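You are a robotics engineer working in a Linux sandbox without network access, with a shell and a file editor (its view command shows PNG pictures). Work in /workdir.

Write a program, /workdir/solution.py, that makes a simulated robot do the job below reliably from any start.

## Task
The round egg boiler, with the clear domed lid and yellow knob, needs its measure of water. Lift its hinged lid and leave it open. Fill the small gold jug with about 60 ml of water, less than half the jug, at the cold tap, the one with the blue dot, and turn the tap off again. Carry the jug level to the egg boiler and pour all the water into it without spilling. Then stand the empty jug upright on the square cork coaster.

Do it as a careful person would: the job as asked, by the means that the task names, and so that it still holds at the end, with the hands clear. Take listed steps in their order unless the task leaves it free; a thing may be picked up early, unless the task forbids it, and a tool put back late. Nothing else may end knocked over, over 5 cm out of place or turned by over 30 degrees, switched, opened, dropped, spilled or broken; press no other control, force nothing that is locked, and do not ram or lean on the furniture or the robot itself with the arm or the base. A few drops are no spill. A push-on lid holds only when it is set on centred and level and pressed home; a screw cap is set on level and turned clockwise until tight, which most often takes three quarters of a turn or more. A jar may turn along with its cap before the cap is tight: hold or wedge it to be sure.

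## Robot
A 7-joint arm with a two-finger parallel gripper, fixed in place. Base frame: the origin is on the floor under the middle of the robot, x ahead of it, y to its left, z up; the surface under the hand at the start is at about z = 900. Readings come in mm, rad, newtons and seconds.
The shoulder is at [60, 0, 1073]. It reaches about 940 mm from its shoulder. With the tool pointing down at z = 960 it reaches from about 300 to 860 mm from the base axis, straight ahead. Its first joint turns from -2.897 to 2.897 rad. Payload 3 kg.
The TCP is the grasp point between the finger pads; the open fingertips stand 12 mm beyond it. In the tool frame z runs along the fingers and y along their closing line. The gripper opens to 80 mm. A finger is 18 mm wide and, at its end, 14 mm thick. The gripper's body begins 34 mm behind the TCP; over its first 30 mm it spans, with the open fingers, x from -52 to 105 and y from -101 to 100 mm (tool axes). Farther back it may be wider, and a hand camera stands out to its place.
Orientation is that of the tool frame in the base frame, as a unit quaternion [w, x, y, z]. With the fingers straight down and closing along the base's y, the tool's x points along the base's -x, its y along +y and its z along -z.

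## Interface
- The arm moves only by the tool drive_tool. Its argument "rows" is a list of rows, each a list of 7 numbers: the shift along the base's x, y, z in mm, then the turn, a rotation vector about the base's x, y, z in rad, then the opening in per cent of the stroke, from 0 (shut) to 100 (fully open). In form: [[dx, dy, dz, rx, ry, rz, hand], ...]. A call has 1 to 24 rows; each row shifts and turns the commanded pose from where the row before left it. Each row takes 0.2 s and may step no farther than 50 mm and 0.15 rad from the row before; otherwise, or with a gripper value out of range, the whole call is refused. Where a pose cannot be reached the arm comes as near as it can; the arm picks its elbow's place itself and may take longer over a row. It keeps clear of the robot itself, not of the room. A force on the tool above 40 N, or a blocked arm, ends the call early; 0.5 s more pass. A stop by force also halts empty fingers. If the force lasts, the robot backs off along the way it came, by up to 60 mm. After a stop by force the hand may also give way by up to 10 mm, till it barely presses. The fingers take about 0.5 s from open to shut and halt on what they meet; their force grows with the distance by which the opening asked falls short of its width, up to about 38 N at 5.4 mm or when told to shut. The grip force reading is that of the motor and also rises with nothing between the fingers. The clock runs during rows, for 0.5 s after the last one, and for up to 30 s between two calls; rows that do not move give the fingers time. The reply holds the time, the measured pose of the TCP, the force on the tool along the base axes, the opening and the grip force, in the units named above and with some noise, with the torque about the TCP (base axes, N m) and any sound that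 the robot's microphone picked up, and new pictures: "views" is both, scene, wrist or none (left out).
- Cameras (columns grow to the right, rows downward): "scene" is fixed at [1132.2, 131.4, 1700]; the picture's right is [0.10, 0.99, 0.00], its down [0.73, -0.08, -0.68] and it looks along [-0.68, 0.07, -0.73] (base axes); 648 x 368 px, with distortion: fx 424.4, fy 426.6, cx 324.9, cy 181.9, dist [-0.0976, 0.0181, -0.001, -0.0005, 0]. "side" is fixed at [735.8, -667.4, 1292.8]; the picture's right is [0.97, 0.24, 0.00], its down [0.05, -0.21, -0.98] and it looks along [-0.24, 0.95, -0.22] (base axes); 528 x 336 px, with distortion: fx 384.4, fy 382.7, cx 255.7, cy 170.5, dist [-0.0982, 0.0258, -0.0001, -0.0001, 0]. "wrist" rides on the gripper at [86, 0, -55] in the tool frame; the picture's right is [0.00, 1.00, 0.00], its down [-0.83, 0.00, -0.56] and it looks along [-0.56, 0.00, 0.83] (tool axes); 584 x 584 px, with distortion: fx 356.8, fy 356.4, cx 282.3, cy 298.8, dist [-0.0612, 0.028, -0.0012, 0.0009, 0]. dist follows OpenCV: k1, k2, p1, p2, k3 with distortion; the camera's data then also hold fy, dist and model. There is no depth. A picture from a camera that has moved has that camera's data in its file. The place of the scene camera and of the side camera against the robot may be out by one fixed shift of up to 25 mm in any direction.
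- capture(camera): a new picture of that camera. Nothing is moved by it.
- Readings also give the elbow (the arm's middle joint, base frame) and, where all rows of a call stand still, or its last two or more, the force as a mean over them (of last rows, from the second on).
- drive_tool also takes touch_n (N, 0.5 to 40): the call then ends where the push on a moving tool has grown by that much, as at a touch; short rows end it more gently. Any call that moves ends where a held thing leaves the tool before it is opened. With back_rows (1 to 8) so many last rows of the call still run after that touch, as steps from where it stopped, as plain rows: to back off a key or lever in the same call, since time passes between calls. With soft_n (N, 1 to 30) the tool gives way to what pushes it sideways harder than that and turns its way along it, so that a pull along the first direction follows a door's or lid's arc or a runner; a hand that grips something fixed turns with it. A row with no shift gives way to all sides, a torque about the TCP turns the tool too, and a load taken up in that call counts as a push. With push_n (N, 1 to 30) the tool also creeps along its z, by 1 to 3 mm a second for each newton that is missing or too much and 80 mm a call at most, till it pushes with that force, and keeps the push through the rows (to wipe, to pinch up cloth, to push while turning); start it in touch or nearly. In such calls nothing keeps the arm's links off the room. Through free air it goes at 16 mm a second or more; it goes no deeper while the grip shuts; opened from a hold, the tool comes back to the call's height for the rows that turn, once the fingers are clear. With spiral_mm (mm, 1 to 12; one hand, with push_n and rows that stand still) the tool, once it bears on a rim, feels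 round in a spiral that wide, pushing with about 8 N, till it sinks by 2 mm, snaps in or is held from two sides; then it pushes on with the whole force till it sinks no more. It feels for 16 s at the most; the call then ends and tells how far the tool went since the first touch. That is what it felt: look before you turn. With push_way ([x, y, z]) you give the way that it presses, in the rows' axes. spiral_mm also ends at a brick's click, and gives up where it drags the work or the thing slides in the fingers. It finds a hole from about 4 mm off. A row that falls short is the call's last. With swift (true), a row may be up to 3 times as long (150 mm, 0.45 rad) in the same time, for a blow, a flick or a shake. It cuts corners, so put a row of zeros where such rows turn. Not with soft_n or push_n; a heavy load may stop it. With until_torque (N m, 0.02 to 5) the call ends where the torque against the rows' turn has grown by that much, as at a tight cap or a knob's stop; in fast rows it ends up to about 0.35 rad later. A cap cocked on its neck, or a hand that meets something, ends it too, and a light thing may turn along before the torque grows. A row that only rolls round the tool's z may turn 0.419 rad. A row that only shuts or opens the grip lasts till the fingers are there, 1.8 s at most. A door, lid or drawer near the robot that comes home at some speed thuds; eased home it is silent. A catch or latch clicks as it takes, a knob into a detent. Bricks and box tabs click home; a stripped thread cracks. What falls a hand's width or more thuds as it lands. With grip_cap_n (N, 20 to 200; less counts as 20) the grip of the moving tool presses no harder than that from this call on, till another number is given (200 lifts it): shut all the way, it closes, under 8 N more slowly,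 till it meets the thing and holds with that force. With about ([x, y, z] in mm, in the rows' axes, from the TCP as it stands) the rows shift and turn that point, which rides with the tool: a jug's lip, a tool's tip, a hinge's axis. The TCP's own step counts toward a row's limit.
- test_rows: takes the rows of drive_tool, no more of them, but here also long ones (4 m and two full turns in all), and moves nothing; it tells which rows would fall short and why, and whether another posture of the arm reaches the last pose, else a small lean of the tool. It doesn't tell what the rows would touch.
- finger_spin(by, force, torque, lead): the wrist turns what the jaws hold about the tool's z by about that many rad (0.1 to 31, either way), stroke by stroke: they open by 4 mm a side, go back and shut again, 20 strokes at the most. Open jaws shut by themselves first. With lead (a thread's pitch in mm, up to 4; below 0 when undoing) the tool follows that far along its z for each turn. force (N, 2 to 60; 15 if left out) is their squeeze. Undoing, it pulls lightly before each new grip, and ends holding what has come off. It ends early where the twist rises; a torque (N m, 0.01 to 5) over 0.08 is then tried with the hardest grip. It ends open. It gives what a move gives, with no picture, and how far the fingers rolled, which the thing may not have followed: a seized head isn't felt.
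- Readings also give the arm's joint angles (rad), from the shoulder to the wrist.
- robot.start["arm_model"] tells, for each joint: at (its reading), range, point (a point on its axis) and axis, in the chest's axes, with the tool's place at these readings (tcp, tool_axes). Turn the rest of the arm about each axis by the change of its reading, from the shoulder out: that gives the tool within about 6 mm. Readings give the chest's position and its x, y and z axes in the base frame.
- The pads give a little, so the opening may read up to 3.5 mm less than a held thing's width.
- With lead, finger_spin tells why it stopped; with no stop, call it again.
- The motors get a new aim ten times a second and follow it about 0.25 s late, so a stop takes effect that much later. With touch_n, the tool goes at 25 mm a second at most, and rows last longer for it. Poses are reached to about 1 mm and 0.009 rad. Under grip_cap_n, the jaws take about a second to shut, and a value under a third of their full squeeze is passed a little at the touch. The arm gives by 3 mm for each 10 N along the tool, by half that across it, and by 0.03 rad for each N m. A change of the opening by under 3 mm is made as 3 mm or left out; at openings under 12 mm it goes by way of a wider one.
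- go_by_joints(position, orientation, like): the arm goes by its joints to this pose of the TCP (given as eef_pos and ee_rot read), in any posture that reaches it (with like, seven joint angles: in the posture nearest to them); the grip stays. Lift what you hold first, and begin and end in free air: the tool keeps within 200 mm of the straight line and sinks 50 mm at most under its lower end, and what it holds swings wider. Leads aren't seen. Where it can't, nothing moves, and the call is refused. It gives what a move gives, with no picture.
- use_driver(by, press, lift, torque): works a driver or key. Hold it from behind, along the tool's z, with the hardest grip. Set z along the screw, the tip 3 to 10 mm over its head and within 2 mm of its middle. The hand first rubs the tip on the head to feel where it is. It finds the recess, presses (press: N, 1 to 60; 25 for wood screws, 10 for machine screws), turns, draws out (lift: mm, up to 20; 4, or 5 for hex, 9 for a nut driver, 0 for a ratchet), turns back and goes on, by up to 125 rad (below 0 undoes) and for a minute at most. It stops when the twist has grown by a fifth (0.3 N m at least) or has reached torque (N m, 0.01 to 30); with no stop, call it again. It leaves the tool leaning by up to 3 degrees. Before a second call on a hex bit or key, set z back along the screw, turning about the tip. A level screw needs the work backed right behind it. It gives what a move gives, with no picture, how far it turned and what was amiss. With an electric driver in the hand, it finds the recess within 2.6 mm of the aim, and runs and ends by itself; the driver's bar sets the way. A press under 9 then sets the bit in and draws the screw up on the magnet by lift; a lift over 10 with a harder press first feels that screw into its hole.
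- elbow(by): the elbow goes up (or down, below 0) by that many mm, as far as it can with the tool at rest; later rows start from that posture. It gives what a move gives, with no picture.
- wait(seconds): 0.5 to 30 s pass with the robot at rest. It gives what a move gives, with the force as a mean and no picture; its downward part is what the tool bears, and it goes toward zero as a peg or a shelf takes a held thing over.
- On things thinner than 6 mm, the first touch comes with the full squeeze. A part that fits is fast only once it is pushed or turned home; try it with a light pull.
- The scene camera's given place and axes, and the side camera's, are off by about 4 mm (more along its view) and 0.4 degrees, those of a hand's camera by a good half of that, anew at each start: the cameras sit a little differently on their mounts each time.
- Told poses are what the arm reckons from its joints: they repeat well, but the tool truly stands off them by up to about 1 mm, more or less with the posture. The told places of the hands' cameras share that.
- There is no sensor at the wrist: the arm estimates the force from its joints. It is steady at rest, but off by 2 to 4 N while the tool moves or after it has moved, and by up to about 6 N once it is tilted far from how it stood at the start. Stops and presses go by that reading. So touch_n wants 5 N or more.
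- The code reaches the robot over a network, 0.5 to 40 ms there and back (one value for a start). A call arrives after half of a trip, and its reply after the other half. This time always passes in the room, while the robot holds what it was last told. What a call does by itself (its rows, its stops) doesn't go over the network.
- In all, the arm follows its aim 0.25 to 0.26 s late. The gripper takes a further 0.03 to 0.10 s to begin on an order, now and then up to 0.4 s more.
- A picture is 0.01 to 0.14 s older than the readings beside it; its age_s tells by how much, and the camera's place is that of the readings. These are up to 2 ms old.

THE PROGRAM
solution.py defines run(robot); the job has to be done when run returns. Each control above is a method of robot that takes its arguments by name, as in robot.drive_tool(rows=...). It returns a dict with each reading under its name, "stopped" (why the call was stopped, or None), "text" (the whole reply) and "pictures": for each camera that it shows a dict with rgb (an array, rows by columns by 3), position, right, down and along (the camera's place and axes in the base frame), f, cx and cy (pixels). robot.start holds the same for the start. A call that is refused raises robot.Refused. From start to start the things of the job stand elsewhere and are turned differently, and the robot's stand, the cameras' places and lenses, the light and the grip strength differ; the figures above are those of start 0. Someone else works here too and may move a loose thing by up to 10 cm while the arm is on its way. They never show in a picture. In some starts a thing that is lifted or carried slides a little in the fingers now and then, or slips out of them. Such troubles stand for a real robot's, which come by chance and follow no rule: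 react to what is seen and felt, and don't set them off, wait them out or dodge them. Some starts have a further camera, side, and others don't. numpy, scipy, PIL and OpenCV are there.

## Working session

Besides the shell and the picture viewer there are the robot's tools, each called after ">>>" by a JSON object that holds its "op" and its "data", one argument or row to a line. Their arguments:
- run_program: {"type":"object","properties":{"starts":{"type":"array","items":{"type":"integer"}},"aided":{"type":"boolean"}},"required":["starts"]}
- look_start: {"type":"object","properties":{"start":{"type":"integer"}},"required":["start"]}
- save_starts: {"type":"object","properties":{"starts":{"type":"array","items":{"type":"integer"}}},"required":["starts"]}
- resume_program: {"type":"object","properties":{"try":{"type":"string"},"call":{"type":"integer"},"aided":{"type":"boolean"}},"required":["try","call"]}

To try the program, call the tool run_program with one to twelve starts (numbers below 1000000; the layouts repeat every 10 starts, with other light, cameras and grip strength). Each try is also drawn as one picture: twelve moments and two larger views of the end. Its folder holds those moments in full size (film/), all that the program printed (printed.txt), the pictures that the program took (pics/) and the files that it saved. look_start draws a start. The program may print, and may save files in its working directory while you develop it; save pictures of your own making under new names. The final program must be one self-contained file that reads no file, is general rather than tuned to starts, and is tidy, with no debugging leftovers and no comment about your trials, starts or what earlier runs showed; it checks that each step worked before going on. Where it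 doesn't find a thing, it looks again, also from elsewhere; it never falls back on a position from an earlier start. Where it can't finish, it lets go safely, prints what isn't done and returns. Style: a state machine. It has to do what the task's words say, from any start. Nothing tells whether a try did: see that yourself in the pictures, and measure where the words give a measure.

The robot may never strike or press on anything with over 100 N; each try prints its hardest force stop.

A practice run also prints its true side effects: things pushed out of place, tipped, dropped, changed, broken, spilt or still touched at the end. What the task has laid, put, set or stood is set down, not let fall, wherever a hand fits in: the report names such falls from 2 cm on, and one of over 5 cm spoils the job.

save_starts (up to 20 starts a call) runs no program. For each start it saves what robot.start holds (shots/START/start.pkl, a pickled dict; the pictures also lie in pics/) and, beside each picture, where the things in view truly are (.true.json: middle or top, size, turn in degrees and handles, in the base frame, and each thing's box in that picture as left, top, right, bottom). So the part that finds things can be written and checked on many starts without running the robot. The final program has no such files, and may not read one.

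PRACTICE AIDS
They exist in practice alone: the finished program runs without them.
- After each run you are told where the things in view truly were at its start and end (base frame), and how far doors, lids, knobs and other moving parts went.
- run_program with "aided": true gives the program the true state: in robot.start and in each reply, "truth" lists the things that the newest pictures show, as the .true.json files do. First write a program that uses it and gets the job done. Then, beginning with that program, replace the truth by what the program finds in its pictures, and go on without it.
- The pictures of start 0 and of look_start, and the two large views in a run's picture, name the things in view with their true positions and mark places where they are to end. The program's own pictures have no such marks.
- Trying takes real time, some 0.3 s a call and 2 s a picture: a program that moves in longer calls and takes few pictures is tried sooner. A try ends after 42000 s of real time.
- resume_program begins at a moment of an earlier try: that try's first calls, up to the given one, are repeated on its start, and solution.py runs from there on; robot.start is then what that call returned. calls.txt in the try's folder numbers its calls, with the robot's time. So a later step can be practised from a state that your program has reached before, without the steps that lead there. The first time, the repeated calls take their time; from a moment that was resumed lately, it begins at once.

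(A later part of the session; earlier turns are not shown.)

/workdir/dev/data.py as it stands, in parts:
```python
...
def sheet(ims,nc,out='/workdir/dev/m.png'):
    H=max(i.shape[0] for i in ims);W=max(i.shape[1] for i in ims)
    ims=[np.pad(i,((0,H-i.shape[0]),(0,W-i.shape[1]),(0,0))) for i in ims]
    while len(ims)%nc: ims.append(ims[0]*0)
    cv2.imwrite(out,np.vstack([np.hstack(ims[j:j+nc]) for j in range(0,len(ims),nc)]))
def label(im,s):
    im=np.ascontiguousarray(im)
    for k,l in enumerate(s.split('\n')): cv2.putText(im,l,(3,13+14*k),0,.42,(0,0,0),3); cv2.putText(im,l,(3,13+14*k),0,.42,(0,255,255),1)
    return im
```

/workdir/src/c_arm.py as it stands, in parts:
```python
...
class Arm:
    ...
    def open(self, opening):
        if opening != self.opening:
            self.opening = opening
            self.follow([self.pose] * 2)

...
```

```bash
cd /workdir; cat src/e_job.py
```

```text
# ---------------------------------------------------------------------------- the job

class Job:
    """The state machine.  Each state does one step, checks it and gives the next state."""

    THINGS = ("taps", "boiler", "jug", "coaster")
    VISITS = 9                    # how often a state may be entered before the job is given up
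    VANTAGES = ((430, 420, 8), (380, 430, -4), (530, 420, 16))    # radius, height and tilt of the hand

    def __init__(self, robot):
        self.world = World()
        self.planner = Planner(robot.start, self.world)
        self.arm = Arm(robot, self.planner)
        self.eyes = Eyes(self.arm, self.world)
        self.troubles = (Trouble, robot.Refused)
        self.visits = Counter()
        self.ahead = bearing(self.arm.pose[:3, 3])
        self.grip = None          # how the jug is held, while it is
        self.sits = None          # how it shows to the camera in that grip
        self.tap_open = False     # whether the cold tap has been turned on and not seen off since
        self.running = False      # whether water is seen to run
        self.flow = None          # ml a second, once weighed at this setting of the tap
        self.water = 0.0          # ml in the jug
        self.gauged = True        # whether that amount has been seen since it last changed
        self.poured = 0.0         # ml in the boiler

    def run(self):
        state = self.survey
        while state is not None:
            self.visits[state] += 1
            if self.visits[state] > self.VISITS:
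                state = self.give_up
            try:
                state = state()
            except self.troubles as trouble:
                print(f"{state.__name__}: {trouble}")
                state = self.recover

    def next_step(self):
        """The state that takes the job on from where it stands, with the hand empty."""
        if any(getattr(self.world, name) is None for name in self.THINGS):
            return self.shut_tap if self.tap_open else self.survey
        if self.world.lid < LID_OPEN:
            return self.open_lid
        if not self.gauged:
            return self.gauge
        if self.water + self.poured < ENOUGH:
            return self.fill_jug if self.running else self.open_tap
        if self.water > TOO_MUCH and self.visits[self.drain_jug] < 3:
            return self.drain_jug
        if self.tap_open:
            return self.shut_tap
        return self.pour if self.water else self.check

    # ---- states

    def survey(self):
        """Look over the worktop for what is missing, each time from other places."""
        sweep = self.visits[self.survey] - 1
        radius, height, tilt = self.VANTAGES[sweep % len(self.VANTAGES)]
        directions = self.ahead + 14 * sweep % 35 + np.array([0, 35, -35, 70, -70, 105, -105])
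        missing = {name: [] for name in self.THINGS if getattr(self.world, name) is None}
        views = []
        self.arm.open(100)
        for direction in dict.fromkeys(np.clip(directions, -110, 95)):
            pose = standing(*SHOULDER, direction) @ shift(radius, 0, height) @ tool(tilt)
            for route in self.planner.rank([Route([pose])], near=self.arm.joints):
                self.arm.go(route.joints)
                views.append(self.eyes.view())
                for name, sightings in missing.items():
                    sightings += [seen for seen in self.eyes.search(views[-1], name, views[:-1])
                                  if seen.match > Eyes.SURE]
            if all(missing.values()):
                break
        unseen = [name for name, sightings in missing.items() if not self.eyes.note(name, sightings)]
        if "taps" in missing and "taps" not in unseen:
            self.find("taps")
        if unseen:
            raise Trouble(f"cannot find the {', '.join(unseen)}")
        return self.next_step()

    def open_lid(self):
        """Lift the lid by its knob; where the arm cannot follow it all the way, push it on."""
        world, arm = self.world, self.arm
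        self.find("boiler")
        if world.lid < 32:
            route = self.best(knob_routes(world), "lift the lid")
            self.approach(route, 60, "boiler")
            if not 18 < arm.shut(force=20) < 33:
                raise Trouble("missed the knob")
            arm.move(route.poses[len(APPROACH):-1], speed=60, spin=25)
            world.lid = route.choice
            arm.open(60)
            arm.move(route.poses[-1:], speed=120)
            return self.open_lid
        if world.lid < LID_OPEN:
            route = self.best(push_routes(world), "push the lid up")
            arm.open(0)
            arm.go(route.joints)
            arm.move(route.poses[:-1], speed=50, spin=20)
            world.lid = LID_PUSHED
            arm.move(route.poses[-1:], speed=70)
            return self.open_lid
        return self.next_step()

    def open_tap(self):
        """With the jug ready to hand, open the cold tap to a thin stream."""
        if not self.tap_open and not self.ways_to_take_jug(HANDLE_GRIPS, fill_ends):
            return self.shift_jug
        self.turn_lever(max(TRICKLE, self.world.lever + 2.5))
        self.running, self.flow = self.stream(), None
        return self.next_step()

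    def shift_jug(self):
        """Take the jug by its neck to a place where its handle can be reached."""
        if not self.take_jug(NECK_GRIPS, parking_ends):
            raise Trouble("no way to take the jug")
        self.set_jug_down(parking_ends(self.world))
        return self.next_step()

    def fill_jug(self):
        """Hold the jug under the stream for its measure, then stand it beside the sink."""
        if not self.take_jug(HANDLE_GRIPS, fill_ends):
            return self.shift_jug
        above, beside, under = self.carry(fill_ends(self.world))
        self.move_jug([beside], speed=120)
        try:
            self.catch_water(beside @ self.grip.pose, under @ self.grip.pose)
        finally:
            self.move_jug([beside, above], speed=120)
        self.set_jug_down(parking_ends(self.world))
        return self.next_step()

    def gauge(self):
        """See how much water the standing jug holds; the weighed amount counts as far as it agrees."""
        first = self.eyes.water_amount(self.find("jug"))
        self.gauged = True
        seen = [amount for amount in (first, self.eyes.water_amount(self.peer(28))) if amount is not None]
        if seen:
            self.water = float(np.clip(self.water, np.mean(seen) - 2, np.mean(seen) + 2))
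        elif not self.eyes.water_in_jug(self.peer(0)):
            self.water = 0.0
        return self.next_step()

    def drain_jug(self):
        """Tip an overfilled jug out into the sink."""
        if not self.take_jug(HANDLE_GRIPS, drain_ends):
            return self.shift_jug
        tipping = self.carry(drain_ends(self.world))
        self.water, self.gauged = 0.0, False
        self.tip_jug(tipping @ self.grip.pose)
        self.set_jug_down(parking_ends(self.world))
        return self.next_step()

    def shut_tap(self):
        """Turn the lever back to its stop, harder each time, and see that the water has stopped."""
        attempt = self.visits[self.shut_tap]
        self.turn_lever(0, push=min(30, 8 * attempt))
        self.running = self.stream()
        self.tap_open = self.running or (self.world.lever > 4 and attempt < 3)
        return self.next_step()

    def pour(self):
        """Empty the jug into the boiler and stand it on the coaster."""
        self.find("boiler")
        if self.world.lid < LID_OPEN:
            return self.open_lid
        self.find("coaster")
        if not self.take_jug(HANDLE_GRIPS, pour_ends):
            return self.shift_jug
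        tipping = self.carry(pour_ends(self.world))
        self.confirm("boiler")
        self.tip_jug(tipping @ self.grip.pose)
        self.set_jug_down(self.coaster_ends(self.world), onto="coaster")
        return self.check

    def stand_jug(self):
        if not (self.take_jug(HANDLE_GRIPS, self.coaster_ends) or self.take_jug(NECK_GRIPS, self.coaster_ends)):
            return self.shift_jug
        self.set_jug_down(self.coaster_ends(self.world), onto="coaster")
        return self.check

    def check(self):
        """See that the jug is empty and on the coaster, and that the lid has stayed open."""
        self.find("jug")
        if self.eyes.water_in_jug(self.peer(0)) and self.visits[self.pour] < 3:
            self.water, self.poured = self.poured, 0.0
            return self.pour
        self.find("coaster")
        if apart(self.world.jug, self.world.coaster) > 20:
            return self.stand_jug
        self.find("boiler")
        if self.world.lid < LID_OPEN:
            return self.open_lid
        print(f"Done: about {self.poured:.0f} ml poured.")
        return None

    def recover(self):
        """Free the hand; if the jug has slipped out of it, have it looked at where it fell."""
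        if self.grip is None:
            self.withdraw()
        elif self.arm.shut() > self.grip.width[0]:
            self.put_jug_away()
        else:
            lost, opening = self.jug_in_hand(), self.grip.opening
            self.grip, self.world.jug = None, standing(*lost[:2, 3], yaw_of(lost))
            self.gauged = self.gauged and not self.water
            self.arm.open(opening)
            self.arm.follow([shift(z=70) @ self.arm.pose], speed=80)
        return self.next_step()

    def give_up(self):
        world = self.world
        with suppress(*self.troubles):
            if self.grip is not None:
                self.put_jug_away()
            self.withdraw()
        with suppress(*self.troubles):
            if self.tap_open and self.grip is None:
                self.shut_tap()
        placed = world.jug is not None and world.coaster is not None and apart(world.jug, world.coaster) < 25
        steps = {"open the lid": world.lid >= LID_OPEN, "fill the jug": self.water + self.poured >= ENOUGH,
                 "turn the tap off": not self.tap_open, "pour the water": self.poured >= ENOUGH,
                 "stand the empty jug on the coaster": placed and self.poured}
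        print("Not done:", ", ".join(step for step, done in steps.items() if not done) or "the last check")

    # ---- looking

    def best(self, routes, purpose):
        ranked = self.planner.rank(routes, near=self.arm.joints)
        if not ranked:
            raise Trouble(f"no way to {purpose}")
        return ranked[0]

    def look(self, target, slant, distance, side=0.0):
        self.arm.open(100)
        self.arm.go(self.best(look_routes(self.eyes.mount, target, slant, distance, side), "look").joints)

    def find(self, name):
        """Measure a thing anew and give the view; if need be, look from other sides and farther off."""
        boiler = ((0, 0, 70), 36, 380) if self.world.lid < 15 else ((35, 0, 95), 15, 360)
        point, slant, distance = {"taps": ((0, 60, 150), 20, 300), "boiler": boiler,
                                  "jug": ((0, 0, 40), 20, 300), "coaster": ((0, 0, 0), 12, 330)}[name]
        target = place(getattr(self.world, name), point)
        for side, farther in ((0, 1.0), (70, 1.15), (-70, 1.3)):
            self.look(target, slant, distance * farther, side)
            view = self.eyes.view()
            if self.eyes.locate(view, name):
                return view
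        setattr(self.world, name, None)
        raise Trouble(f"cannot see the {name}")

    def confirm(self, name):
        """Make sure, from where the hand is, that a thing has not been moved."""
        view = self.eyes.view()
        if self.grip is not None:
            view.cover((JUG, self.arm.pose @ self.sits))
        if not self.eyes.unmoved(view, name):
            self.eyes.note(name, self.eyes.search(view, name))
            raise Trouble(f"the {name} has been moved")

    def stream(self):
        self.look(place(self.world.taps, (OUTLET[0], 0, 10)), 50, 260)
        return self.eyes.stream(self.eyes.view())

    def peer(self, slant):
        """A close view into the standing jug."""
        self.look(place(self.world.jug, (0, 0, 60)), slant, 220)
        view = self.eyes.view()
        if not self.eyes.locate(view, "jug"):
            raise Trouble("cannot see into the jug")
        return view

    # ---- handling

    def approach(self, route, opening, name):
        """Come to a grip in short steps, and look after each whether the thing is still there."""
        self.arm.open(opening)
        self.arm.go(route.joints)
        for pose in route.poses[:len(APPROACH)]:
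            self.arm.move([pose], speed=70)
            self.confirm(name)

    def withdraw(self):
        """Let go, draw the empty hand back from whatever it is near, and raise it if it is low."""
        arm = self.arm
        if self.world.clearance(arm.pose[:3, 3]) < 70:
            arm.open(max(arm.opening, min(100, (arm.width + 25) / 0.8)))
            arm.follow([arm.pose @ shift(z=-60)], speed=100)
        raised = Route(shift(z=[30, 60]) @ arm.pose)
        if arm.pose[2, 3] < TOP + 300 and self.planner.rank([raised], arm.joints):
            arm.follow(raised.poses, speed=100)

    def turn_lever(self, angle, push=None):
        """Turn the cold tap's lever to an angle or, with a push (N), on till it meets its stop."""
        world, arm = self.world, self.arm
        route = self.best(lever_routes(world), "reach the cold tap")
        arm.open(50)
        arm.go(route.joints)
        arm.move(route.poses[:len(APPROACH)], speed=70)
        aimed = arm.pose
        if not 7 < arm.shut(force=20) < 20:
            raise Trouble("missed the lever")
        arm.pose = arm.measured                                   # shutting draws the hand onto the lever
        world.taps = shift(*(arm.pose - aimed)[:2, 3]) @ world.taps
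        if push:
            arm.follow(lever_pose(world, np.linspace(world.lever, -8, 8), route.choice), speed=6, touch_n=push)
        else:
            self.tap_open = True
            arm.move(lever_pose(world, np.linspace(world.lever, angle, 4), route.choice), speed=15)
            lag = angle - lever_angle(world, arm.measured)        # the arm gives way to a stiff lever
            if lag > 1:
                arm.move([lever_pose(world, angle + 0.8 * lag, route.choice)], speed=15)
        world.lever = lever_angle(world, arm.measured)
        arm.open(50)
        arm.back_off()

    def ways_to_take_jug(self, grips, ends):
        self.find("jug")
        return carry_routes(self.planner, grips, self.world.jug, ends(self.world), near=self.arm.joints)

    def take_jug(self, grips, ends):
        """Grip the jug so that it can be carried through one of the ends; False if there is no way."""
        routes = self.ways_to_take_jug(grips, ends)
        if not routes:
            return False
        grip = routes[0].choice[0]
        self.approach(routes[0], grip.opening, "jug")
        if not grip.width[0] < self.arm.shut() < grip.width[1]:
            raise Trouble("missed the jug")
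        self.sits = self.eyes.held_jug(self.eyes.view(), np.linalg.inv(grip.pose))
        self.grip, self.world.jug = grip, None
        return True

    def jug_in_hand(self):
        return self.arm.pose @ np.linalg.inv(self.grip.pose)

    def move_jug(self, poses, **options):
        """Move the held jug through poses; where it has slid in the grip, bring it back to the last."""
        self.arm.move(np.array(poses) @ self.grip.pose, **options)
        if self.arm.width < self.grip.width[0]:
            raise Trouble("the jug has slipped out")
        sits = self.eyes.held_jug(self.eyes.view(), self.sits)
        if np.degrees(np.linalg.norm(twist(self.sits, sits))) > 4:
            self.grip = self.grip._replace(pose=self.grip.pose @ self.sits @ np.linalg.inv(sits))
            self.sits = sits
            self.arm.move([poses[-1] @ self.grip.pose], speed=50, spin=20)

    def carry(self, ends):
        """Carry the jug level to the beginning of the best of the ends, and give that end's poses."""
        for _ in range(3):
            grip = self.grip
            routes = carry_routes(self.planner, [grip], self.jug_in_hand(), ends, joints=self.arm.joints)
            if not routes:
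                break
            _, leg, end = routes[0].choice
            self.move_jug(leg[:1], speed=60)
            self.move_jug([*leg[1:], end[0]], speed=140, spin=35)
            rest = Route(end @ self.grip.pose, held=np.linalg.inv(self.grip.pose))
            if self.grip is grip or self.planner.rank([rest], self.arm.joints, jug=False):
                return end
        raise Trouble("no way to carry the jug")

    def catch_water(self, beside, under):
        """Hold the jug in the stream for as long as the rise of its weight says that it needs."""
        arm, wanted = self.arm, MEASURE - self.poured - self.water
        self.gauged = False
        arm.move([under], speed=110)
        began, readings = arm.time - 0.9, []                      # it also fills on its way in and out
        while self.flow is None or wanted / self.flow > arm.time - began + 1.2:
            readings.append(arm.weigh())
            gain = self.gain(readings)
            if gain is None and len(readings) > 8:
                self.running = False
                raise Trouble("no water is felt to get into the jug")
            self.flow = gain or self.flow
        pause = max(0, round((wanted / self.flow - arm.time + began) / arm.ROW_TIME))
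        self.water += self.flow * (arm.time - began + pause * arm.ROW_TIME)
        arm.move([under] * pause + [beside], speed=110)

    @staticmethod
    def gain(readings):
        """The ml gained a second, if any.  Steps of the reading show sideways too and are left out."""
        if len(readings) < 5:
            return None
        seconds, x, y, z = np.diff(readings, axis=0).T
        sideways = np.hypot(x, y)
        rates = (-z / 0.00981 / seconds)[sideways < 0.03 + 2 * np.median(sideways)]
        rate = rates[np.abs(rates - np.sort(rates)[len(rates) // 2]) < 7].mean()
        return rate if rate > 0.7 else None

    def tip_jug(self, poses):
        """Tip the jug slowly through the tool's poses, let it drain and bring it upright again."""
        arm = self.arm
        arm.move(poses[1:3], speed=80, spin=25)
        reached = 2
        try:
            for pose in poses[3:]:
                arm.move([pose], speed=60, spin=12)
                reached += 1
            arm.move([poses[-1]] * 10)
            self.water, self.poured = 0.0, self.poured + self.water
        finally:
            arm.move(poses[reached::-1], speed=100, spin=30)

    @staticmethod
    def coaster_ends(world):
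        return stand_ends(place(world.coaster, (0, 0, COASTER_HEIGHT)))

    def set_jug_down(self, ends, onto=None):
        _, low, down = self.carry(ends)
        if onto:
            self.confirm(onto)
        self.move_jug([low], speed=60)
        self.lower_jug(down)

    def lower_jug(self, down):
        """Lower the jug till it is felt to stand, at about the pose down, and let go of it."""
        arm = self.arm
        for push in (6, 8, 10):
            if arm.follow([shift(z=-12) @ down @ self.grip.pose], speed=8, touch_n=push):
                raise Trouble("nothing bears the jug")
            if arm.width < self.grip.width[0]:
                raise Trouble("the jug has slipped out")
            if self.jug_in_hand()[2, 3] < down[2, 3] + 4:
                break
        arm.open(self.grip.opening)
        self.grip, self.world.jug = None, down
        arm.back_off()

    def put_jug_away(self):
        """Set the held jug down on a free place, or failing that where it is."""
        try:
            self.set_jug_down(parking_ends(self.world))
        except self.troubles:
            jug = self.jug_in_hand()
            down = standing(*jug[:2, 3], yaw_of(jug))
            if self.world.clearance(place(down, (0, 0, 45))) < 40 or not self.world.on_worktop(down[:3, 3]):
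                raise
            self.arm.move([shift(z=15) @ down @ self.grip.pose], speed=60)
            self.lower_jug(down)


def run(robot):
    Job(robot).run()
```

```bash
cd /workdir; ls runs/043_start125 runs/043_start125/pics | head -150; cat runs/043_start125/printed.txt; cat dev/tg2.py; cat dev/data.py | head -80
```

```text
runs/043_start125:
calls.txt
film
film.png
pics
printed.txt
solution.py

runs/043_start125/pics:
000_scene.json
000_scene.png
000_side.json
000_side.png
000_wrist.json
000_wrist.png
002_wrist.json
002_wrist.png
005_wrist.json
005_wrist.png
009_wrist.json
009_wrist.png
014_wrist.json
014_wrist.png
020_wrist.json
020_wrist.png
022_wrist.json
022_wrist.png
027_wrist.json
027_wrist.png
030_wrist.json
030_wrist.png
032_wrist.json
032_wrist.png
034_wrist.json
034_wrist.png
044_wrist.json
044_wrist.png
047_wrist.json
047_wrist.png
063_wrist.json
063_wrist.png
068_wrist.json
068_wrist.png
073_wrist.json
073_wrist.png
078_wrist.json
078_wrist.png
083_wrist.json
083_wrist.png
085_wrist.json
085_wrist.png
087_wrist.json
087_wrist.png
090_wrist.json
090_wrist.png
097_wrist.json
097_wrist.png
102_wrist.json
102_wrist.png
104_wrist.json
104_wrist.png
106_wrist.json
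106_wrist.png
108_wrist.json
108_wrist.png
115_wrist.json
115_wrist.png
120_wrist.json
120_wrist.png
122_wrist.json
122_wrist.png
124_wrist.json
124_wrist.png
126_wrist.json
126_wrist.png
133_wrist.json
133_wrist.png
138_wrist.json
138_wrist.png
140_wrist.json
140_wrist.png
142_wrist.json
142_wrist.png
144_wrist.json
144_wrist.png
151_wrist.json
151_wrist.png
156_wrist.json
156_wrist.png
158_wrist.json
158_wrist.png
160_wrist.json
160_wrist.png
162_wrist.json
162_wrist.png
169_wrist.json
169_wrist.png
173_wrist.json
173_wrist.png
176_wrist.json
176_wrist.png
178_wrist.json
178_wrist.png
180_wrist.json
180_wrist.png
187_wrist.json
187_wrist.png
191_wrist.json
191_wrist.png
193_wrist.json
193_wrist.png
195_wrist.json
195_wrist.png
197_wrist.json
197_wrist.png
204_wrist.json
204_wrist.png
209_wrist.json
209_wrist.png
211_wrist.json
211_wrist.png
213_wrist.json
213_wrist.png
215_wrist.json
215_wrist.png
234_wrist.json
234_wrist.png
fill_jug: the jug has been moved
fill_jug: the jug has been moved
fill_jug: the jug has been moved
fill_jug: the jug has been moved
fill_jug: the jug has been moved
fill_jug: the jug has been moved
fill_jug: the jug has been moved
fill_jug: the jug has been moved
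fill_jug: the jug has been moved
Not done: fill the jug, pour the water, stand the empty jug on the coaster
import sys,pickle,glob,re; sys.path.insert(0,'/workdir/dev')
import numpy as np, cv2
src=''.join(open(f'/workdir/src/{n}.py').read() for n in ('a_geo','b_plan','c_arm','d_eyes')).replace('< 0.65 *','< 9 *')
exec(src)
from data import sheet,label
ims=[]
S=pickle.load(open('/workdir/shots/0/start.pkl','rb')); MOUNT=np.linalg.inv(Arm(type('R',(),{'start':S}),None).pose)@View(S['pictures']['wrist']).pose
for d in sorted(glob.glob('/workdir/runs/029_*')+glob.glob('/workdir/runs/041_start[89][236]')):
    fs=sorted(glob.glob(d+'/[0-9][0-9][0-9]_*.pkl'))
    tk=[i for i,f in enumerate(fs) if f.endswith('take_jug.pkl')][-1]
    lo=max(i for i in range(tk) if fs[i].endswith('move_jug.pkl'))
    out=[]
    for f in fs[lo+1:tk]:
        r=pickle.load(open(f,'rb')); v=View(r['pictures']['wrist']); w=World(); vars(w).update(r['world'])
        E=Eyes.__new__(Eyes); E.world=w; E.mount=MOUNT
        hand,gap=E._hand(v),shift(y=r['width']/2); v.cover((PALM,hand),(FINGER,hand@gap),(FINGER,hand@turn('z',180)@gap))
        if v.share_in_view(place(w.jug,JUG.points))<0.95: continue
        s=E._refine(v,'jug',w.jug)
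        if s.match<.7: continue
        w.jug=jug=s.pose
        sl=np.degrees(np.arctan2(apart(jug,v.pose),v.pose[2,3]-jug[2,3]-24)); D=np.linalg.norm(v.pose[:3,3]-place(jug,(0,0,40)))
        if sl>50: continue
        amt=E.water_amount(v); out.append(f'{sl:.0f}°/{D:.0f}: {amt and round(amt)}')
        if 23<sl<48:
            c=v.pixels(place(jug,(0,0,70))); k=D/100; h=120/k
            M=np.array([[k,0,k*(h-c[0])],[0,k,k*(h-c[1])]],float)
            im=np.uint8(255*(cv2.warpAffine(r['pictures']['wrist']['rgb'][...,::-1],M,(240,240),flags=cv2.INTER_CUBIC)/255.)**0.6)
            ims.append(label(im,f'{d[-2:]} '+out[-1].replace('°','')))
    print(d[-11:],'  '.join(out))
sheet(ims[:18],6)
import sys,glob,pickle,json,os; sys.path.insert(0,'/workdir/dev')
import numpy as np, cv2
exec(open('/workdir/src/a_geo.py').read()+open('/workdir/src/b_plan.py').read())
np.set_printoptions(precision=2,suppress=True,linewidth=200)
def poses(T):
    w={}
    if 'gilt cream jug' in T:
        j=T['gilt cream jug']; w['jug']=standing(*j['centre'][:2],j['yaw']+180,j['foot_top_z'][0])@shift(17.5); w['tilt']=j['tilt']
    if 'egg boiler lid' in T:
        l=T['egg boiler lid']; w['boiler']=standing(*l['pivot'][:2],heading(np.array(l['axis']))-90)@shift(-90); w['lid']=l['now']
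    if 'cork coaster' in T:
        c=T['cork coaster']; w['coaster']=standing(*c['centre'][:2],c['yaw'],c['foot_top_z'][0])
    if 'cold tap' in T:
        t=T['cold tap']; w['taps']=standing(*t['pivot'][:2],45*round((heading(np.subtract(t['pivot'],t['handles'][0]))-t['now'])/45)); w['lever']=t['now']
    return w
def frames(pat='01[2-9]_*',tags=None):
    for d in sorted(glob.glob('/workdir/runs/'+pat)):
        T={}
        for f in sorted(glob.glob(d+'/[0-9][0-9][0-9]_*.pkl')):
            r=pickle.load(open(f,'rb'))
            if 'tag' not in r: continue
            for t in r.get('truth',[]): T[t['name']]=t
            if 'wrist' not in r['pictures'] or (tags and r['tag'] not in tags): continue
            yield f[14:-4], r['pictures']['wrist'], poses(T), {t['name'] for t in r.get('truth',[])}, r
def shots():
    from lay import truth
    for i in sorted(int(x) for x in os.listdir('/workdir/shots')):
        s=pickle.load(open(f'/workdir/shots/{i}/start.pkl','rb'))
        seen={t['name'] for t in json.load(open(f'/workdir/shots/{i}/pics/000_wrist.true.json'))['things']}
        yield f'shot{i}', s['pictures']['wrist'], poses(truth(i)), seen, s
def sheet(ims,nc,out='/workdir/dev/m.png'):
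    H=max(i.shape[0] for i in ims);W=max(i.shape[1] for i in ims)
    ims=[np.pad(i,((0,H-i.shape[0]),(0,W-i.shape[1]),(0,0))) for i in ims]
    while len(ims)%nc: ims.append(ims[0]*0)
    cv2.imwrite(out,np.vstack([np.hstack(ims[j:j+nc]) for j in range(0,len(ims),nc)]))
def label(im,s):
    im=np.ascontiguousarray(im)
    for k,l in enumerate(s.split('\n')): cv2.putText(im,l,(3,13+14*k),0,.42,(0,0,0),3); cv2.putText(im,l,(3,13+14*k),0,.42,(0,255,255),1)
    return im
```

```bash
cd /workdir; cat src/a_geo.py src/b_plan.py
```

```text
"""Give the egg boiler its measure of water.

A state machine (class Job) runs the steps.  Things are found with the wrist camera,
motions are chosen by simulating the arm among the known obstacles, and the water is
weighed with the arm's force reading.  Lengths are mm, angles degrees unless noted.
Poses are 4 x 4 matrices in the base frame.
"""
from collections import Counter, namedtuple
from contextlib import suppress
from itertools import compress, product

import cv2
import numpy as np
from scipy.optimize import minimize
from scipy.spatial.transform import Rotation

TOP = 900.0                       # height of the worktop
SHOULDER = np.array([60.0, 0.0])
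MAST, MAST_HEAD = (-172.0, 165.0), (-100.0, 195.0, 1535.0)        # on the robot's stand
MEASURE, ENOUGH, TOO_MUCH = 60.0, 52.0, 70.0                      # ml wanted, and the limits of what will do

# Jug frame: origin under its axis, x toward the spout.
SPOUT = (36.0, 0.0, 84.0)
JUG_PROFILE = [(0, 23), (6, 29), (16, 34), (28, 35.5), (42, 33.5), (56, 28), (68, 24.5),
               (77, 26), (84, 28.5)]                              # height, radius
JUG_HANDLE = [(-27, 73), (-42, 76), (-54, 73), (-63, 64), (-65, 53), (-59, 42), (-47, 33),
              (-34, 28)]                                          # x, z of its centre line
JUG_WALL, JUG_BOTTOM = 3.0, 3.0

# Boiler frame: origin under its centre, x toward the hinge.
BOILER_RADIUS, BOILER_RIM = 85.0, 70.0
HINGE = (90.0, 0.0, 72.0)
KNOB = (-28.0, 0.0, 159.0)
LID_OPEN, LID_PUSHED = 78.0, 86.0                                 # least angle of an open lid, and the aim

# Tap frame: origin under the cold tap's pillar, x toward the wall, y toward the hot tap.
HOT_TAP = (6.0, 190.0)
DOT_HEIGHT = 153.0
LEVER = (-75.0, 0.0, 149.0)
OUTLET = (-135.0, 0.0, 85.0)
BASIN = (-383.0, -88.0, -105.0, 270.0)                            # x from, to, y from, to
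FRONT_EDGE = -520.0               # x of the worktop's edge
TRICKLE = 8.3                     # turn of the lever that gives a thin stream

COASTER_SIDE, COASTER_HEIGHT = 90.0, 5.0


class Trouble(Exception):
    """A step did not go as it should."""


# ---------------------------------------------------------------------------- geometry

def shift(x=0.0, y=0.0, z=0.0):
    """Translation; like turn and tool, it takes arrays and then gives a stack of poses."""
    x, y, z = np.broadcast_arrays(x, y, z)
    pose = np.tile(np.eye(4), x.shape + (1, 1))
    pose[..., 0, 3], pose[..., 1, 3], pose[..., 2, 3] = x, y, z
    return pose


def turn(axis, degrees):
    angle = np.radians(degrees)
    i, j = {"x": (1, 2), "y": (2, 0), "z": (0, 1)}[axis]
    pose = np.tile(np.eye(4), np.shape(angle) + (1, 1))
    pose[..., i, i] = pose[..., j, j] = np.cos(angle)
    pose[..., j, i], pose[..., i, j] = np.sin(angle), -np.sin(angle)
    return pose


def tool(tilt, roll=0.0):
    """The tool pointing down, tilted toward x; unrolled, its camera is on the near side."""
    return turn("y", 180.0 - np.asarray(tilt)) @ turn("z", roll)


def standing(x, y, yaw, z=TOP):
    return shift(x, y, z) @ turn("z", yaw)


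def turned_about(point, axis, degrees):
    return shift(*point) @ turn(axis, degrees) @ shift(*np.negative(point))


def place(pose, points):
    """Points given in the frame of pose, as points of the base frame."""
    points = np.asarray(points, float)
    if points.ndim == 1:
        return pose[..., :3, :3] @ points + pose[..., :3, 3]
    return points @ np.swapaxes(pose[..., :3, :3], -1, -2) + pose[..., None, :3, 3]


def seen_from(pose, points):
    """Coordinates (x, y, z) of base points in the frame of pose."""
    return np.moveaxis((points - pose[:3, 3]) @ pose[:3, :3], -1, 0)


def heading(vector):
    return np.degrees(np.arctan2(vector[..., 1], vector[..., 0]))


def bearing(point):
    """Direction from the shoulder to a point."""
    return heading(np.asarray(point)[..., :2] - SHOULDER)


def yaw_of(pose):
    return heading(pose[..., :3, 0])


def wrap(degrees):
    return (degrees + 180.0) % 360.0 - 180.0


def apart(a, b):
    """Horizontal distance between two poses."""
    return float(np.linalg.norm(a[:2, 3] - b[:2, 3]))


def twist(start, end):
    """Rotation vector (rad, base axes) that turns one pose into the other."""
    change = end[..., :3, :3] @ np.swapaxes(start[..., :3, :3], -1, -2)
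    return Rotation.from_matrix(change).as_rotvec()


def to_corner(a, b):
    """Signed distance to the region in which both a and b are negative."""
    return np.hypot(np.maximum(a, 0), np.maximum(b, 0)) + np.minimum(np.maximum(a, b), 0)


def to_segment(points, a, b):
    along = np.clip((points - a) @ (b - a) / ((b - a) @ (b - a)), 0, 1)
    return np.linalg.norm(points - a - along[..., None] * (b - a), axis=-1)


# ---------------------------------------------------------------------------- planning

class World:
    """What is known of the things, and how far a point is from the nearest of them."""

    def __init__(self):
        self.taps = self.boiler = self.jug = self.coaster = None
        self.lid = 0.0
        self.lever = 0.0

    def on_worktop(self, points):
        x = seen_from(self.taps, points)[0]
        return (x > FRONT_EDGE) & (x < 20)

    def clearance(self, points, lid=None, jug=True):
        height = points[..., 2] - TOP
        gaps = [to_corner(np.linalg.norm(points[..., :2] - SHOULDER, axis=-1) - 140, height - 290),
                to_corner(np.linalg.norm(points[..., :2] - MAST, axis=-1) - 25, height - 680),
                np.linalg.norm(points - MAST_HEAD, axis=-1) - 65]
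        if self.taps is None:
            gaps.append(height)
        else:
            gaps += self._sink_gaps(points, height)
        if self.boiler is not None:
            gaps += self._boiler_gaps(points, height, self.lid if lid is None else lid)
        if self.jug is not None and jug:
            x, y, _ = seen_from(self.jug, points)
            gaps.append(to_corner(np.hypot(x - np.clip(x, -35, 0), y) - 36, height - 86))
        return np.minimum.reduce(gaps)

    def _sink_gaps(self, points, height):
        x, y, _ = seen_from(self.taps, points)
        inside = np.minimum.reduce([x - BASIN[0], BASIN[1] - x, y - BASIN[2], BASIN[3] - y])
        over_basin = np.where(height > 0, np.hypot(inside, height), np.minimum(inside, height + 155))
        gaps = [np.where(inside > 0, over_basin, height),
                to_corner(60 - x, height - 400),                  # what stands on the sill
                200 - x,                                          # the window
                to_corner(330 - y, height - 140)]                 # the draining board
        for tap, lever in ((self.taps, self.lever), (self.taps @ shift(*HOT_TAP), 0.0)):
            for frame, a, b, radius in ((tap, (0, 0, 0), (0, 0, 135), 22),
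                                        (tap, (0, 0, 70), (-120, 0, 106), 14),
                                        (tap, (-120, 0, 106), (-134, 0, 97), 13),
                                        (tap @ turn("z", lever), (0, 0, 140), (-84, 0, 150), 8)):
                gaps.append(to_segment(points, place(frame, a), place(frame, b)) - radius)
        if self.boiler is not None:                               # stores along the wall
            beyond = seen_from(self.taps, self.boiler[:3, 3])[1] - 200
            gaps.append(to_corner(to_corner(y - beyond, -130 - x), height - 330))
        return gaps

    def _boiler_gaps(self, points, height, lid):
        x, y, _ = seen_from(self.boiler, points)
        gaps = [to_corner(np.hypot(x, y) - BOILER_RADIUS, height - BOILER_RIM),
                to_corner(np.hypot(x + 72, y) - 38, height - 50)]
        cos, sin = np.cos(np.radians(lid)), np.sin(np.radians(lid))
        x, z = x - HINGE[0], height - HINGE[2]
        x, z = cos * x - sin * z + HINGE[0], sin * x + cos * z    # in the lid's own frame
        gaps.append(np.maximum(np.sqrt(x * x + y * y + z * z) - BOILER_RADIUS - 2, -z))
        gaps.append(np.sqrt((x - KNOB[0]) ** 2 + y * y + (z + HINGE[2] - KNOB[2]) ** 2) - 14)
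        return gaps


class Kinematics:
    """The arm's model, for many postures at once."""

    def __init__(self, start):
        model = start["arm_model"]
        chest = np.array(start["chest position"], float)
        self.zero = np.array(model["at"])
        self.low, self.high = np.array(model["range"]).T
        self.low[3] = 0.47                                        # the arm is stretched here
        self.points = np.array(model["point"]) + chest
        self.axes = np.array(model["axis"]) / np.linalg.norm(model["axis"], axis=1)[:, None]
        self.screws = np.zeros((7, 4, 4))
        for screw, axis, point in zip(self.screws, self.axes, self.points):
            screw[:3, :3] = np.cross(np.eye(3), axis)
            screw[:3, 3] = np.cross(point, axis)
        self.tcp = shift(*(np.array(model["tcp"]) + chest))
        self.tcp[:3, :3] = Rotation.from_matrix(np.array(model["tool_axes"]).T).as_matrix()

    def forward(self, joints):
        """Pose of the tool, and a point on each joint's axis with that axis."""
        pose = np.tile(np.eye(4), (len(joints), 1, 1))
        points, axes = [], []
        for i, screw in enumerate(self.screws):
            points.append(place(pose, self.points[i]))
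            axes.append(pose[:, :3, :3] @ self.axes[i])
            angle = (joints[:, i] - self.zero[i])[:, None, None]
            pose = pose @ (np.eye(4) + np.sin(angle) * screw + (1 - np.cos(angle)) * (screw @ screw))
        return pose @ self.tcp, np.stack(points, 1), np.stack(axes, 1)

    def reach(self, joints, goals, rounds):
        """Least joint motion toward the goals, as the robot makes it; also the miss."""
        for step in range(rounds + 1):
            pose, points, axes = self.forward(joints)
            error = np.hstack([(goals - pose)[:, :3, 3] / 300, twist(pose, goals)])
            if step == rounds:
                return joints, 300 * np.linalg.norm(error, axis=1), points
            levers = pose[:, None, :3, 3] - points
            columns = np.concatenate([np.cross(axes, levers) / 300, axes], 2)
            gram = np.swapaxes(columns, 1, 2) @ columns + 1e-3 * np.eye(6)
            change = (columns @ np.linalg.solve(gram, error[..., None]))[..., 0]
            change /= np.maximum(1, np.abs(change).max(1, keepdims=True) / 0.4)
            joints = np.clip(joints + change, self.low, self.high)

    def postures(self, goals, swing):
        """An elbow-up posture for each goal, with the elbow swung to a side."""
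        joints = np.tile([swing, 0.3, -swing, 1.5, 0.0, 1.4, 0.0], (len(goals), 1))
        joints[:, 0] += np.radians(bearing(place(goals, (0, 0, -207))))
        between = np.swapaxes(self.forward(joints)[0][:, :3, :3], 1, 2) @ goals[:, :3, :3]
        roll = np.arctan2(between[:, 1, 0] - between[:, 0, 1], between[:, 0, 0] + between[:, 1, 1])
        middle = (self.low[6] + self.high[6]) / 2
        joints[:, 6] = (roll - middle + np.pi) % (2 * np.pi) - np.pi + middle
        return self.reach(np.clip(joints, self.low, self.high), goals, 16)[0]


# A way to do something: tool poses, a cost, the choices behind it, the lid's angle at each
# pose where it moves, the jug's pose in the tool where it is held, the first posture.
Route = namedtuple("Route", "poses cost choice lid held joints", defaults=(0.0, None, None, None, None))


class Planner:
    """Ranks routes by clearance, by distance from the joints' ends and by joint travel."""

    HAND = np.array([(0, y, z, 33) for y in (-72, -36, 0, 36, 72) for z in (-66, -98)]
                    + [(-32, 0, -54, 28), (50, 0, -75, 20), (84, 0, -57, 27),
                       (0, 0, -145, 52), (0, 0, -207, 62), (0, 0, -255, 55)], float)
    FINGERS = np.array([(0, y, -8, 20) for y in (-40, 0, 40)], float)
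    JUG = np.array([(0, 0, 43, 36), (4, 0, 66, 28)], float)
    # Along the forearm: share of its length, radius.
    FOREARM = np.array([(0, 90), (0.3, 75), (0.55, 75), (0.8, 85), (1.0, 85)])
    DETOURS = np.array(list(product(*[(-0.5, 0, 0.5)] * 4, *[(0,)] * 3)))       # changes of the joints (rad)

    def __init__(self, start, world):
        self.model = Kinematics(start)
        self.world = world

    def rank(self, routes, joints=None, near=None, jug=True):
        """The workable routes, best first.

        They begin in the posture joints, else in one that is picked here and is, if possible,
        close to near.  Without jug, the standing jug does not count as an obstacle.
        """
        if not routes:
            return []
        poses = np.array([route.poses for route in routes])
        span = np.linalg.norm(place(poses, (0, 0, -207)) - self.model.points[0], axis=-1)
        within = span.max(1) < 805
        if not within.any():
            return []
        routes, poses = list(compress(routes, within)), poses[within]
        gaps = self._tool_gaps(routes, poses, jug)
        costs = np.array([route.cost for route in routes]) + 3 * self._crowding(gaps)
        alive = np.flatnonzero(gaps.min(1) > 4)
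        if not len(alive):
            return []
        if joints is None:
            first = np.vstack([self.model.postures(poses[alive, 0], swing) for swing in (-0.8, 0, 0.8)])
            alive = np.tile(alive, 3)
        else:
            first = np.tile(joints, (len(alive), 1))
        costs = costs[alive] + self._tracking_cost(first, poses[alive], jug) + 0.3 * np.abs(first[:, 2])
        if near is not None:
            costs += 0.15 * np.linalg.norm(first - near, axis=1)
        best = {}
        for i in np.argsort(costs):
            if np.isfinite(costs[i]) and alive[i] not in best:
                best[alive[i]] = routes[alive[i]]._replace(cost=costs[i], joints=first[i])
        return list(best.values())

    def transit(self, start, goal):
        """Postures that lead the empty hand from one posture to another through free air."""
        usual = [[start, *out, *back[::-1], goal]
                 for out, back in product(self._escapes(start), self._escapes(goal))]
        detours = [[start, np.clip(posture + offset, self.model.low + 0.2, self.model.high - 0.2), goal]
                   for posture, offset in product((start, (start + goal) / 2, goal), self.DETOURS)]
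        for room, ways in product((35, 15), (usual, detours)):
            free = [np.array(stops) for stops in ways if self._is_free(stops, room)]
            if free:
                return min(free, key=lambda stops: np.abs(np.diff(stops, axis=0)).max(1).sum() + 0.3 * len(stops))
        raise Trouble("no free way for the arm")

    def _is_free(self, stops, room):
        joints = np.vstack([np.linspace(a, b, 16) for a, b in zip(stops, stops[1:])])
        pose, points, _ = self.model.forward(joints)
        gaps = np.minimum(self._gaps(pose, np.vstack([self.HAND, self.FINGERS])), self._forearm_gaps(points))
        return gaps.min() > min(room, gaps[0] - 2, gaps[-1] - 2)

    def _escapes(self, joints):
        wrist = self.model.forward(joints[None])[1][0, 4]
        raised = joints - [0, 0.35, 0, 0, 0, 0, 0]
        ready = np.array([np.radians(min(bearing(wrist), 80)), -0.35, 0, 1.65, 0, 1.7, joints[6]])
        return [[], [raised], [ready], [raised, ready]]

    def _gaps(self, frames, spheres, **state):
        return (self.world.clearance(place(frames, spheres[:, :3]), **state) - spheres[:, 3]).min(-1)

    def _tool_gaps(self, routes, poses, jug):
        lid = None if routes[0].lid is None else np.array([route.lid for route in routes])[..., None]
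        gaps = self._gaps(poses, self.HAND, lid=lid, jug=jug)
        if routes[0].held is not None:
            held = np.array([route.held for route in routes])[:, None]
            gaps = np.minimum(gaps, self._gaps(poses @ held, self.JUG, jug=False))
        return gaps

    def _forearm_gaps(self, points, jug=True):
        elbow, wrist = points[:, None, 3], points[:, None, 4]
        centres = elbow + (wrist - elbow) * self.FOREARM[:, :1]
        return (self.world.clearance(centres, jug=jug) - self.FOREARM[:, 1]).min(-1)

    @staticmethod
    def _crowding(gaps):
        tight = np.clip(1 - gaps / 35, 0, 1) ** 2
        return tight.max(-1) + tight.mean(-1)

    def _tracking_cost(self, joints, poses, jug):
        worst_miss, travel, margins, gaps = 0.0, 0.0, [], []
        for goals in np.swapaxes(poses, 0, 1):
            moved, miss, points = self.model.reach(joints, goals, 3)
            travel = travel + np.linalg.norm(moved - joints, axis=1)
            joints, worst_miss = moved, np.maximum(worst_miss, miss)
            margins.append(np.minimum(joints - self.model.low, self.model.high - joints).min(1))
            gaps.append(self._forearm_gaps(points, jug))
        margin, gaps = np.min(margins, 0), np.transpose(gaps)
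        cost = 0.15 * travel + 4 * np.clip(1 - margin / 0.5, 0, 1) ** 2 + 2 * self._crowding(gaps)
        return np.where((worst_miss < 3) & (margin > 0.1) & (gaps.min(1) > 0), cost, np.inf)


# ---------------------------------------------------------------------------- routes

APPROACH = shift(z=-np.array([85.0, 55.0, 28.0, 0.0]))

# The tool's pose in the jug's frame, the opening to come with (%), the width when held, a cost.
Grip = namedtuple("Grip", "pose opening width cost")
HANDLE_GRIPS = [Grip(shift(x, 0, z) @ tool(tilt, roll), 50, (7, 17), 0.0)
                for (x, z, tilt), roll in product([(-47, 72, 15), (-50, 71, 32), (-52, 70, 45)], (0, 180))]
NECK_GRIPS = [Grip(shift(z=70) @ turn("z", end + side) @ tool(tilt, roll) @ shift(z=-tilt / 9), 100, (42, 66),
                   0.0 if end else (tilt / 35) ** 2)              # leaning over the handle leaves little room
              for end, side, tilt, roll in product((0, 180), range(-46, 47, 23), (0, 25, 45, 58), (0, 180))
              if tilt < 40 or abs(end + side) > 40]


def knob_routes(world):
    """Lift the lid by its knob, as far as the arm can follow it."""
    share = np.r_[np.zeros(len(APPROACH) - 1), np.linspace(0, 1, 13), 1]
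    back = np.concatenate([APPROACH, shift(z=np.r_[np.zeros(12), -60])])
    routes = []
    for end, first, last, lean, roll in product((92, 55, 45, 36), range(-30, 31, 15), range(-72, 37, 12),
                                                (0, -14, 14), (0, 180)):
        if abs(last + end) <= 75:
            lid = world.lid + share * (end - world.lid)
            knob = place(turned_about(HINGE, "y", lid), np.add(KNOB, (0, 0, 2)))
            aim = tool(first + share * (last - first)) @ turn("x", lean) @ turn("z", roll)
            cost = (0 if end > 90 else 2 + (55 - end) / 15) + abs(last + end - first) / 100 + abs(lean) / 14
            routes.append(Route(world.boiler @ shift(*knob.T) @ aim @ back, cost, end, lid))
    return routes


def push_routes(world):
    """Reach under the half open lid with shut fingers, bear its rim up and back, and drop clear."""
    share = np.r_[0, 0, np.linspace(0, 1, 9), 1, 1]
    lid = (world.lid - 7) * (1 - share) + LID_PUSHED * share
    rim = place(turned_about(HINGE, "y", lid), (-BOILER_RADIUS, 0, HINGE[2]))
    from_rim = shift(np.r_[np.full(11, 9), 25, 25], 0, np.r_[-67, -32, np.full(9, 3), -3, -67])
    routes = []
    for side, first, last, roll in product(range(-60, 61, 15), (80, 70, 60), (60, 45, 30), (0, 180)):
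        if first + world.lid >= 110:
            aim = turn("z", side) @ tool(first + share * (last - first)) @ from_rim @ turn("z", roll)
            cost = (side / 45) ** 2 + (last - 30) / 30
            routes.append(Route(world.boiler @ shift(*rim.T) @ aim, cost, None, np.maximum(lid, world.lid)))
    return routes


def lever_pose(world, angle, aim):
    return world.taps @ turn("z", angle) @ shift(*LEVER) @ aim


def lever_angle(world, hand):
    return heading(-seen_from(world.taps, hand[:3, 3]))


def lever_routes(world):
    """Take the cold tap's lever and turn it a little either way."""
    routes = []
    for tilt, lean in product((10, 25, 38), range(-45, 46, 15)):
        aim = turn("x", lean) @ tool(tilt)
        sweep = lever_pose(world, np.array([-4.0, TRICKLE + 6]), aim)
        poses = np.concatenate([lever_pose(world, world.lever, aim) @ APPROACH, sweep])
        routes.append(Route(poses, (38 - tilt) / 60 + abs(lean) / 45, aim))
    return routes


def look_routes(mount, target, slant, distance, side=0.0):
    """Put the camera about a distance from the target, looking about slant off the vertical."""
    routes = []
    for more, farther, aside, high in product((0, 10, 20, 32), (1, 1.2, 1.5), range(-60, 61, 30), (0, 16)):
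        ray = shift(*target) @ turn("z", bearing(target) + side + aside) @ turn("y", -slant - more)
        camera = ray @ shift(z=distance * farther) @ tool(high) @ turn("z", 90)
        routes.append(Route([camera @ np.linalg.inv(mount)],
                            more / 10 + 5 * (farther - 1) + abs(aside) / 60 + high / 25))
    return routes


def fill_ends(world):
    """Jug poses down into the basin beside the stream and on to under it."""
    under = world.taps @ shift(OUTLET[0] - 5, 0, OUTLET[2] - SPOUT[2] - 28)
    steps = shift([-65, -65, 0], 0, [70, 0, 0])
    return [Route(under @ turn("z", yaw) @ steps, abs(yaw) / 120) for yaw in range(-60, 61, 15)]


def pour_ends(world):
    return tipping_ends(world.boiler)


def drain_ends(world):
    return tipping_ends(world.taps @ shift(np.mean(BASIN[:2]), np.mean(BASIN[2:])))


def tipping_ends(vessel):
    """Jug poses that tip it with its lip low over a vessel: over the spout, if there is room."""
    pitch = np.array([0, 25, 50, 70, 88, 106, 124.0])
    toward = bearing(vessel[:3, 3]) + 180
    centre = shift(*vessel[:3, 3])
    spots = [centre] + [shift(*place(vessel @ turn("z", way), (30, 0, 0))) for way in range(90, 271, 45)]
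    ends = []
    for side, lift, run_in in product((0, -30, 30, -60, 60), (22, 50), (0, 70)):
        lip = np.array([JUG_PROFILE[-1][1] if side else SPOUT[0], 0, SPOUT[2]])
        front = np.array([(radius, 0, height) for height, radius in JUG_PROFILE]) - lip
        hang = np.maximum(-place(turn("y", pitch), front)[..., 2].min(1), 0)
        tipping = shift(-8, 0, BOILER_RIM + lift + hang) @ turn("y", pitch) @ shift(*-lip) @ turn("z", side)
        slide = turn("z", toward) @ shift(run_in * np.clip(1 - pitch / 50, 0, 1)) @ turn("z", -toward)
        for spot, yaw in product(spots, range(0, 360, 15)):
            cost = apart(spot, centre) / 40 + abs(side) / 30 + lift / 30 + run_in / 200
            ends.append(Route(spot @ slide @ turn("z", yaw) @ tipping, cost))
    return ends


def stand_ends(point, cost=0.0, preference=0.0):
    """Jug poses down onto a point; the preference is for the handle toward the robot."""
    return [Route(standing(*point[:2], bearing(point) + yaw, point[2] + np.array([35.0, 15.0, 0.0])),
                  cost + preference * (yaw / 90) ** 2) for yaw in range(-180, 180, 30)]


def parking_ends(world):
    """Jug poses down onto free places along the front of the worktop, beside the sink."""
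    ends = []
    for x, y in product((-410, -360, -310), range(-200, -601, -50)):
        spot = world.taps @ shift(x, y)
        behind = seen_from(world.boiler, spot[:3, 3])[0] > 40     # where the cord lies
        room = apart(spot, world.boiler)
        reach = np.linalg.norm(spot[:2, 3] - SHOULDER)
        if apart(spot, world.coaster) > 110 and room > (280 if behind else 170) and 350 < reach < 820:
            cost = -y / 500 + max(0, 260 - room) / 60 + abs(reach - 560) / 200
            ends += stand_ends(spot[:3, 3], cost, 0.6)
    return ends


def carry_legs(world, start, end):
    """Level ways for the jug from one pose to another, with their costs."""
    share = np.linspace(0, 1, 10)
    points = np.array([start[:2, 3], end[:2, 3]])
    (near, far), (first, last) = np.linalg.norm(points - SHOULDER, axis=1), bearing(points)
    angle = np.radians(first + share * wrap(last - first))
    short = wrap(yaw_of(end) - yaw_of(start))
    for height, bow, spin in product((35, 95, 160, 290), (0, 90, 180), (short, short - np.copysign(360, short))):
        radius = near + share * (far - near) - bow * np.sin(np.pi * share)
        across = standing(SHOULDER[0] + radius * np.cos(angle), SHOULDER[1] + radius * np.sin(angle),
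                          yaw_of(start) + share * spin, TOP + height)
        over_floor = 1 - world.on_worktop(across[:, :3, 3]).mean()
        yield across, height / 120 + bow / 180 + over_floor


def carry_routes(planner, grips, start, ends, joints=None, near=None):
    """Ranked routes that take the jug from start through one of the ends.

    With joints the jug is held already; without, the routes begin with the approach to it.
    """
    if joints is None:
        approaches = [Route(start @ grip.pose @ APPROACH, grip.cost, grip) for grip in grips]
        approaches = planner.rank(approaches, jug=False)[:8]
    else:
        approaches = [Route(np.zeros((0, 4, 4)), 0.0, grip) for grip in grips]
    routes = []
    for approach in approaches:
        grip = approach.choice
        held = np.linalg.inv(grip.pose)
        goals = [Route(end.poses @ grip.pose, end.cost, end, held=held) for end in ends]
        for end in [goal.choice for goal in planner.rank(goals, jug=False)[:12]]:
            for leg, cost in carry_legs(planner.world, start, end.poses[0]):
                poses = np.concatenate([approach.poses, leg @ grip.pose, end.poses @ grip.pose])
                routes.append(Route(poses, grip.cost + end.cost + cost, (grip, leg, end.poses), held=held))
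    return planner.rank(routes, joints, near, jug=False)
```

```bash
cd /workdir; cat > dev/tu.py <<'E'
import sys,pickle,glob,re,json; sys.path.insert(0,'/workdir/dev')
import numpy as np, cv2
src=''.join(open(f'/workdir/src/{n}.py').read() for n in ('a_geo','b_plan','c_arm','d_eyes'))
exec(src)
from data import sheet,label
np.set_printoptions(precision=2,suppress=True,linewidth=200)
def load(d,n):
    p=json.load(open(f'{d}/pics/{n:03d}_wrist.json')); p['rgb']=cv2.imread(f'{d}/pics/{n:03d}_wrist.png')[...,::-1].copy(); return p
if __name__=='__main__':
    d='/workdir/runs/043_start125'
    print(open(d+'/pics/090_wrist.json').read())
    print(''.join(open(d+'/calls.txt').readlines()[72:112]))
    sheet([label(load(d,n)['rgb'][...,::-1].copy(),str(n)) for n in (78,90,97,102,106,108)],3)
E
python3 dev/tu.py
```

```text
{"position": [517.6, 414.9, 1068.9], "right": [0.6132, 0.7899, -0.0037], "down": [0.7756, -0.6031, -0.1863], "along": [-0.1494, 0.1113, -0.9825], "f": 356.8, "cx": 282.3, "cy": 298.8, "fy": 356.4, "dist": [-0.0612, 0.028, -0.0012, 0.0009, 0], "model": "radial", "age_s": 0.072}
73 108.2 s capture
74 109.6 s drive_tool
75 110.7 s drive_tool
76 112.1 s drive_tool
77 113.0 s drive_tool
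78 115.3 s go_by_joints
79 115.3 s capture
80 118.8 s drive_tool
81 120.8 s go_by_joints
82 121.5 s drive_tool
83 121.6 s capture
84 122.8 s drive_tool
85 122.8 s capture
86 123.8 s drive_tool
87 123.9 s capture
88 125.2 s drive_tool
89 125.2 s capture
90 126.7 s drive_tool
91 127.8 s drive_tool
92 129.1 s drive_tool
93 130.3 s drive_tool
94 132.4 s go_by_joints
95 132.5 s capture
96 136.1 s drive_tool
97 138.1 s go_by_joints
98 138.9 s drive_tool
99 138.9 s capture
100 140.1 s drive_tool
101 140.1 s capture
102 141.1 s drive_tool
103 141.2 s capture
104 142.3 s drive_tool
105 142.4 s capture
106 143.8 s drive_tool
107 145.2 s drive_tool
108 146.5 s drive_tool
109 147.6 s drive_tool
110 149.8 s go_by_joints
111 149.8 s capture
112 153.5 s drive_tool
```

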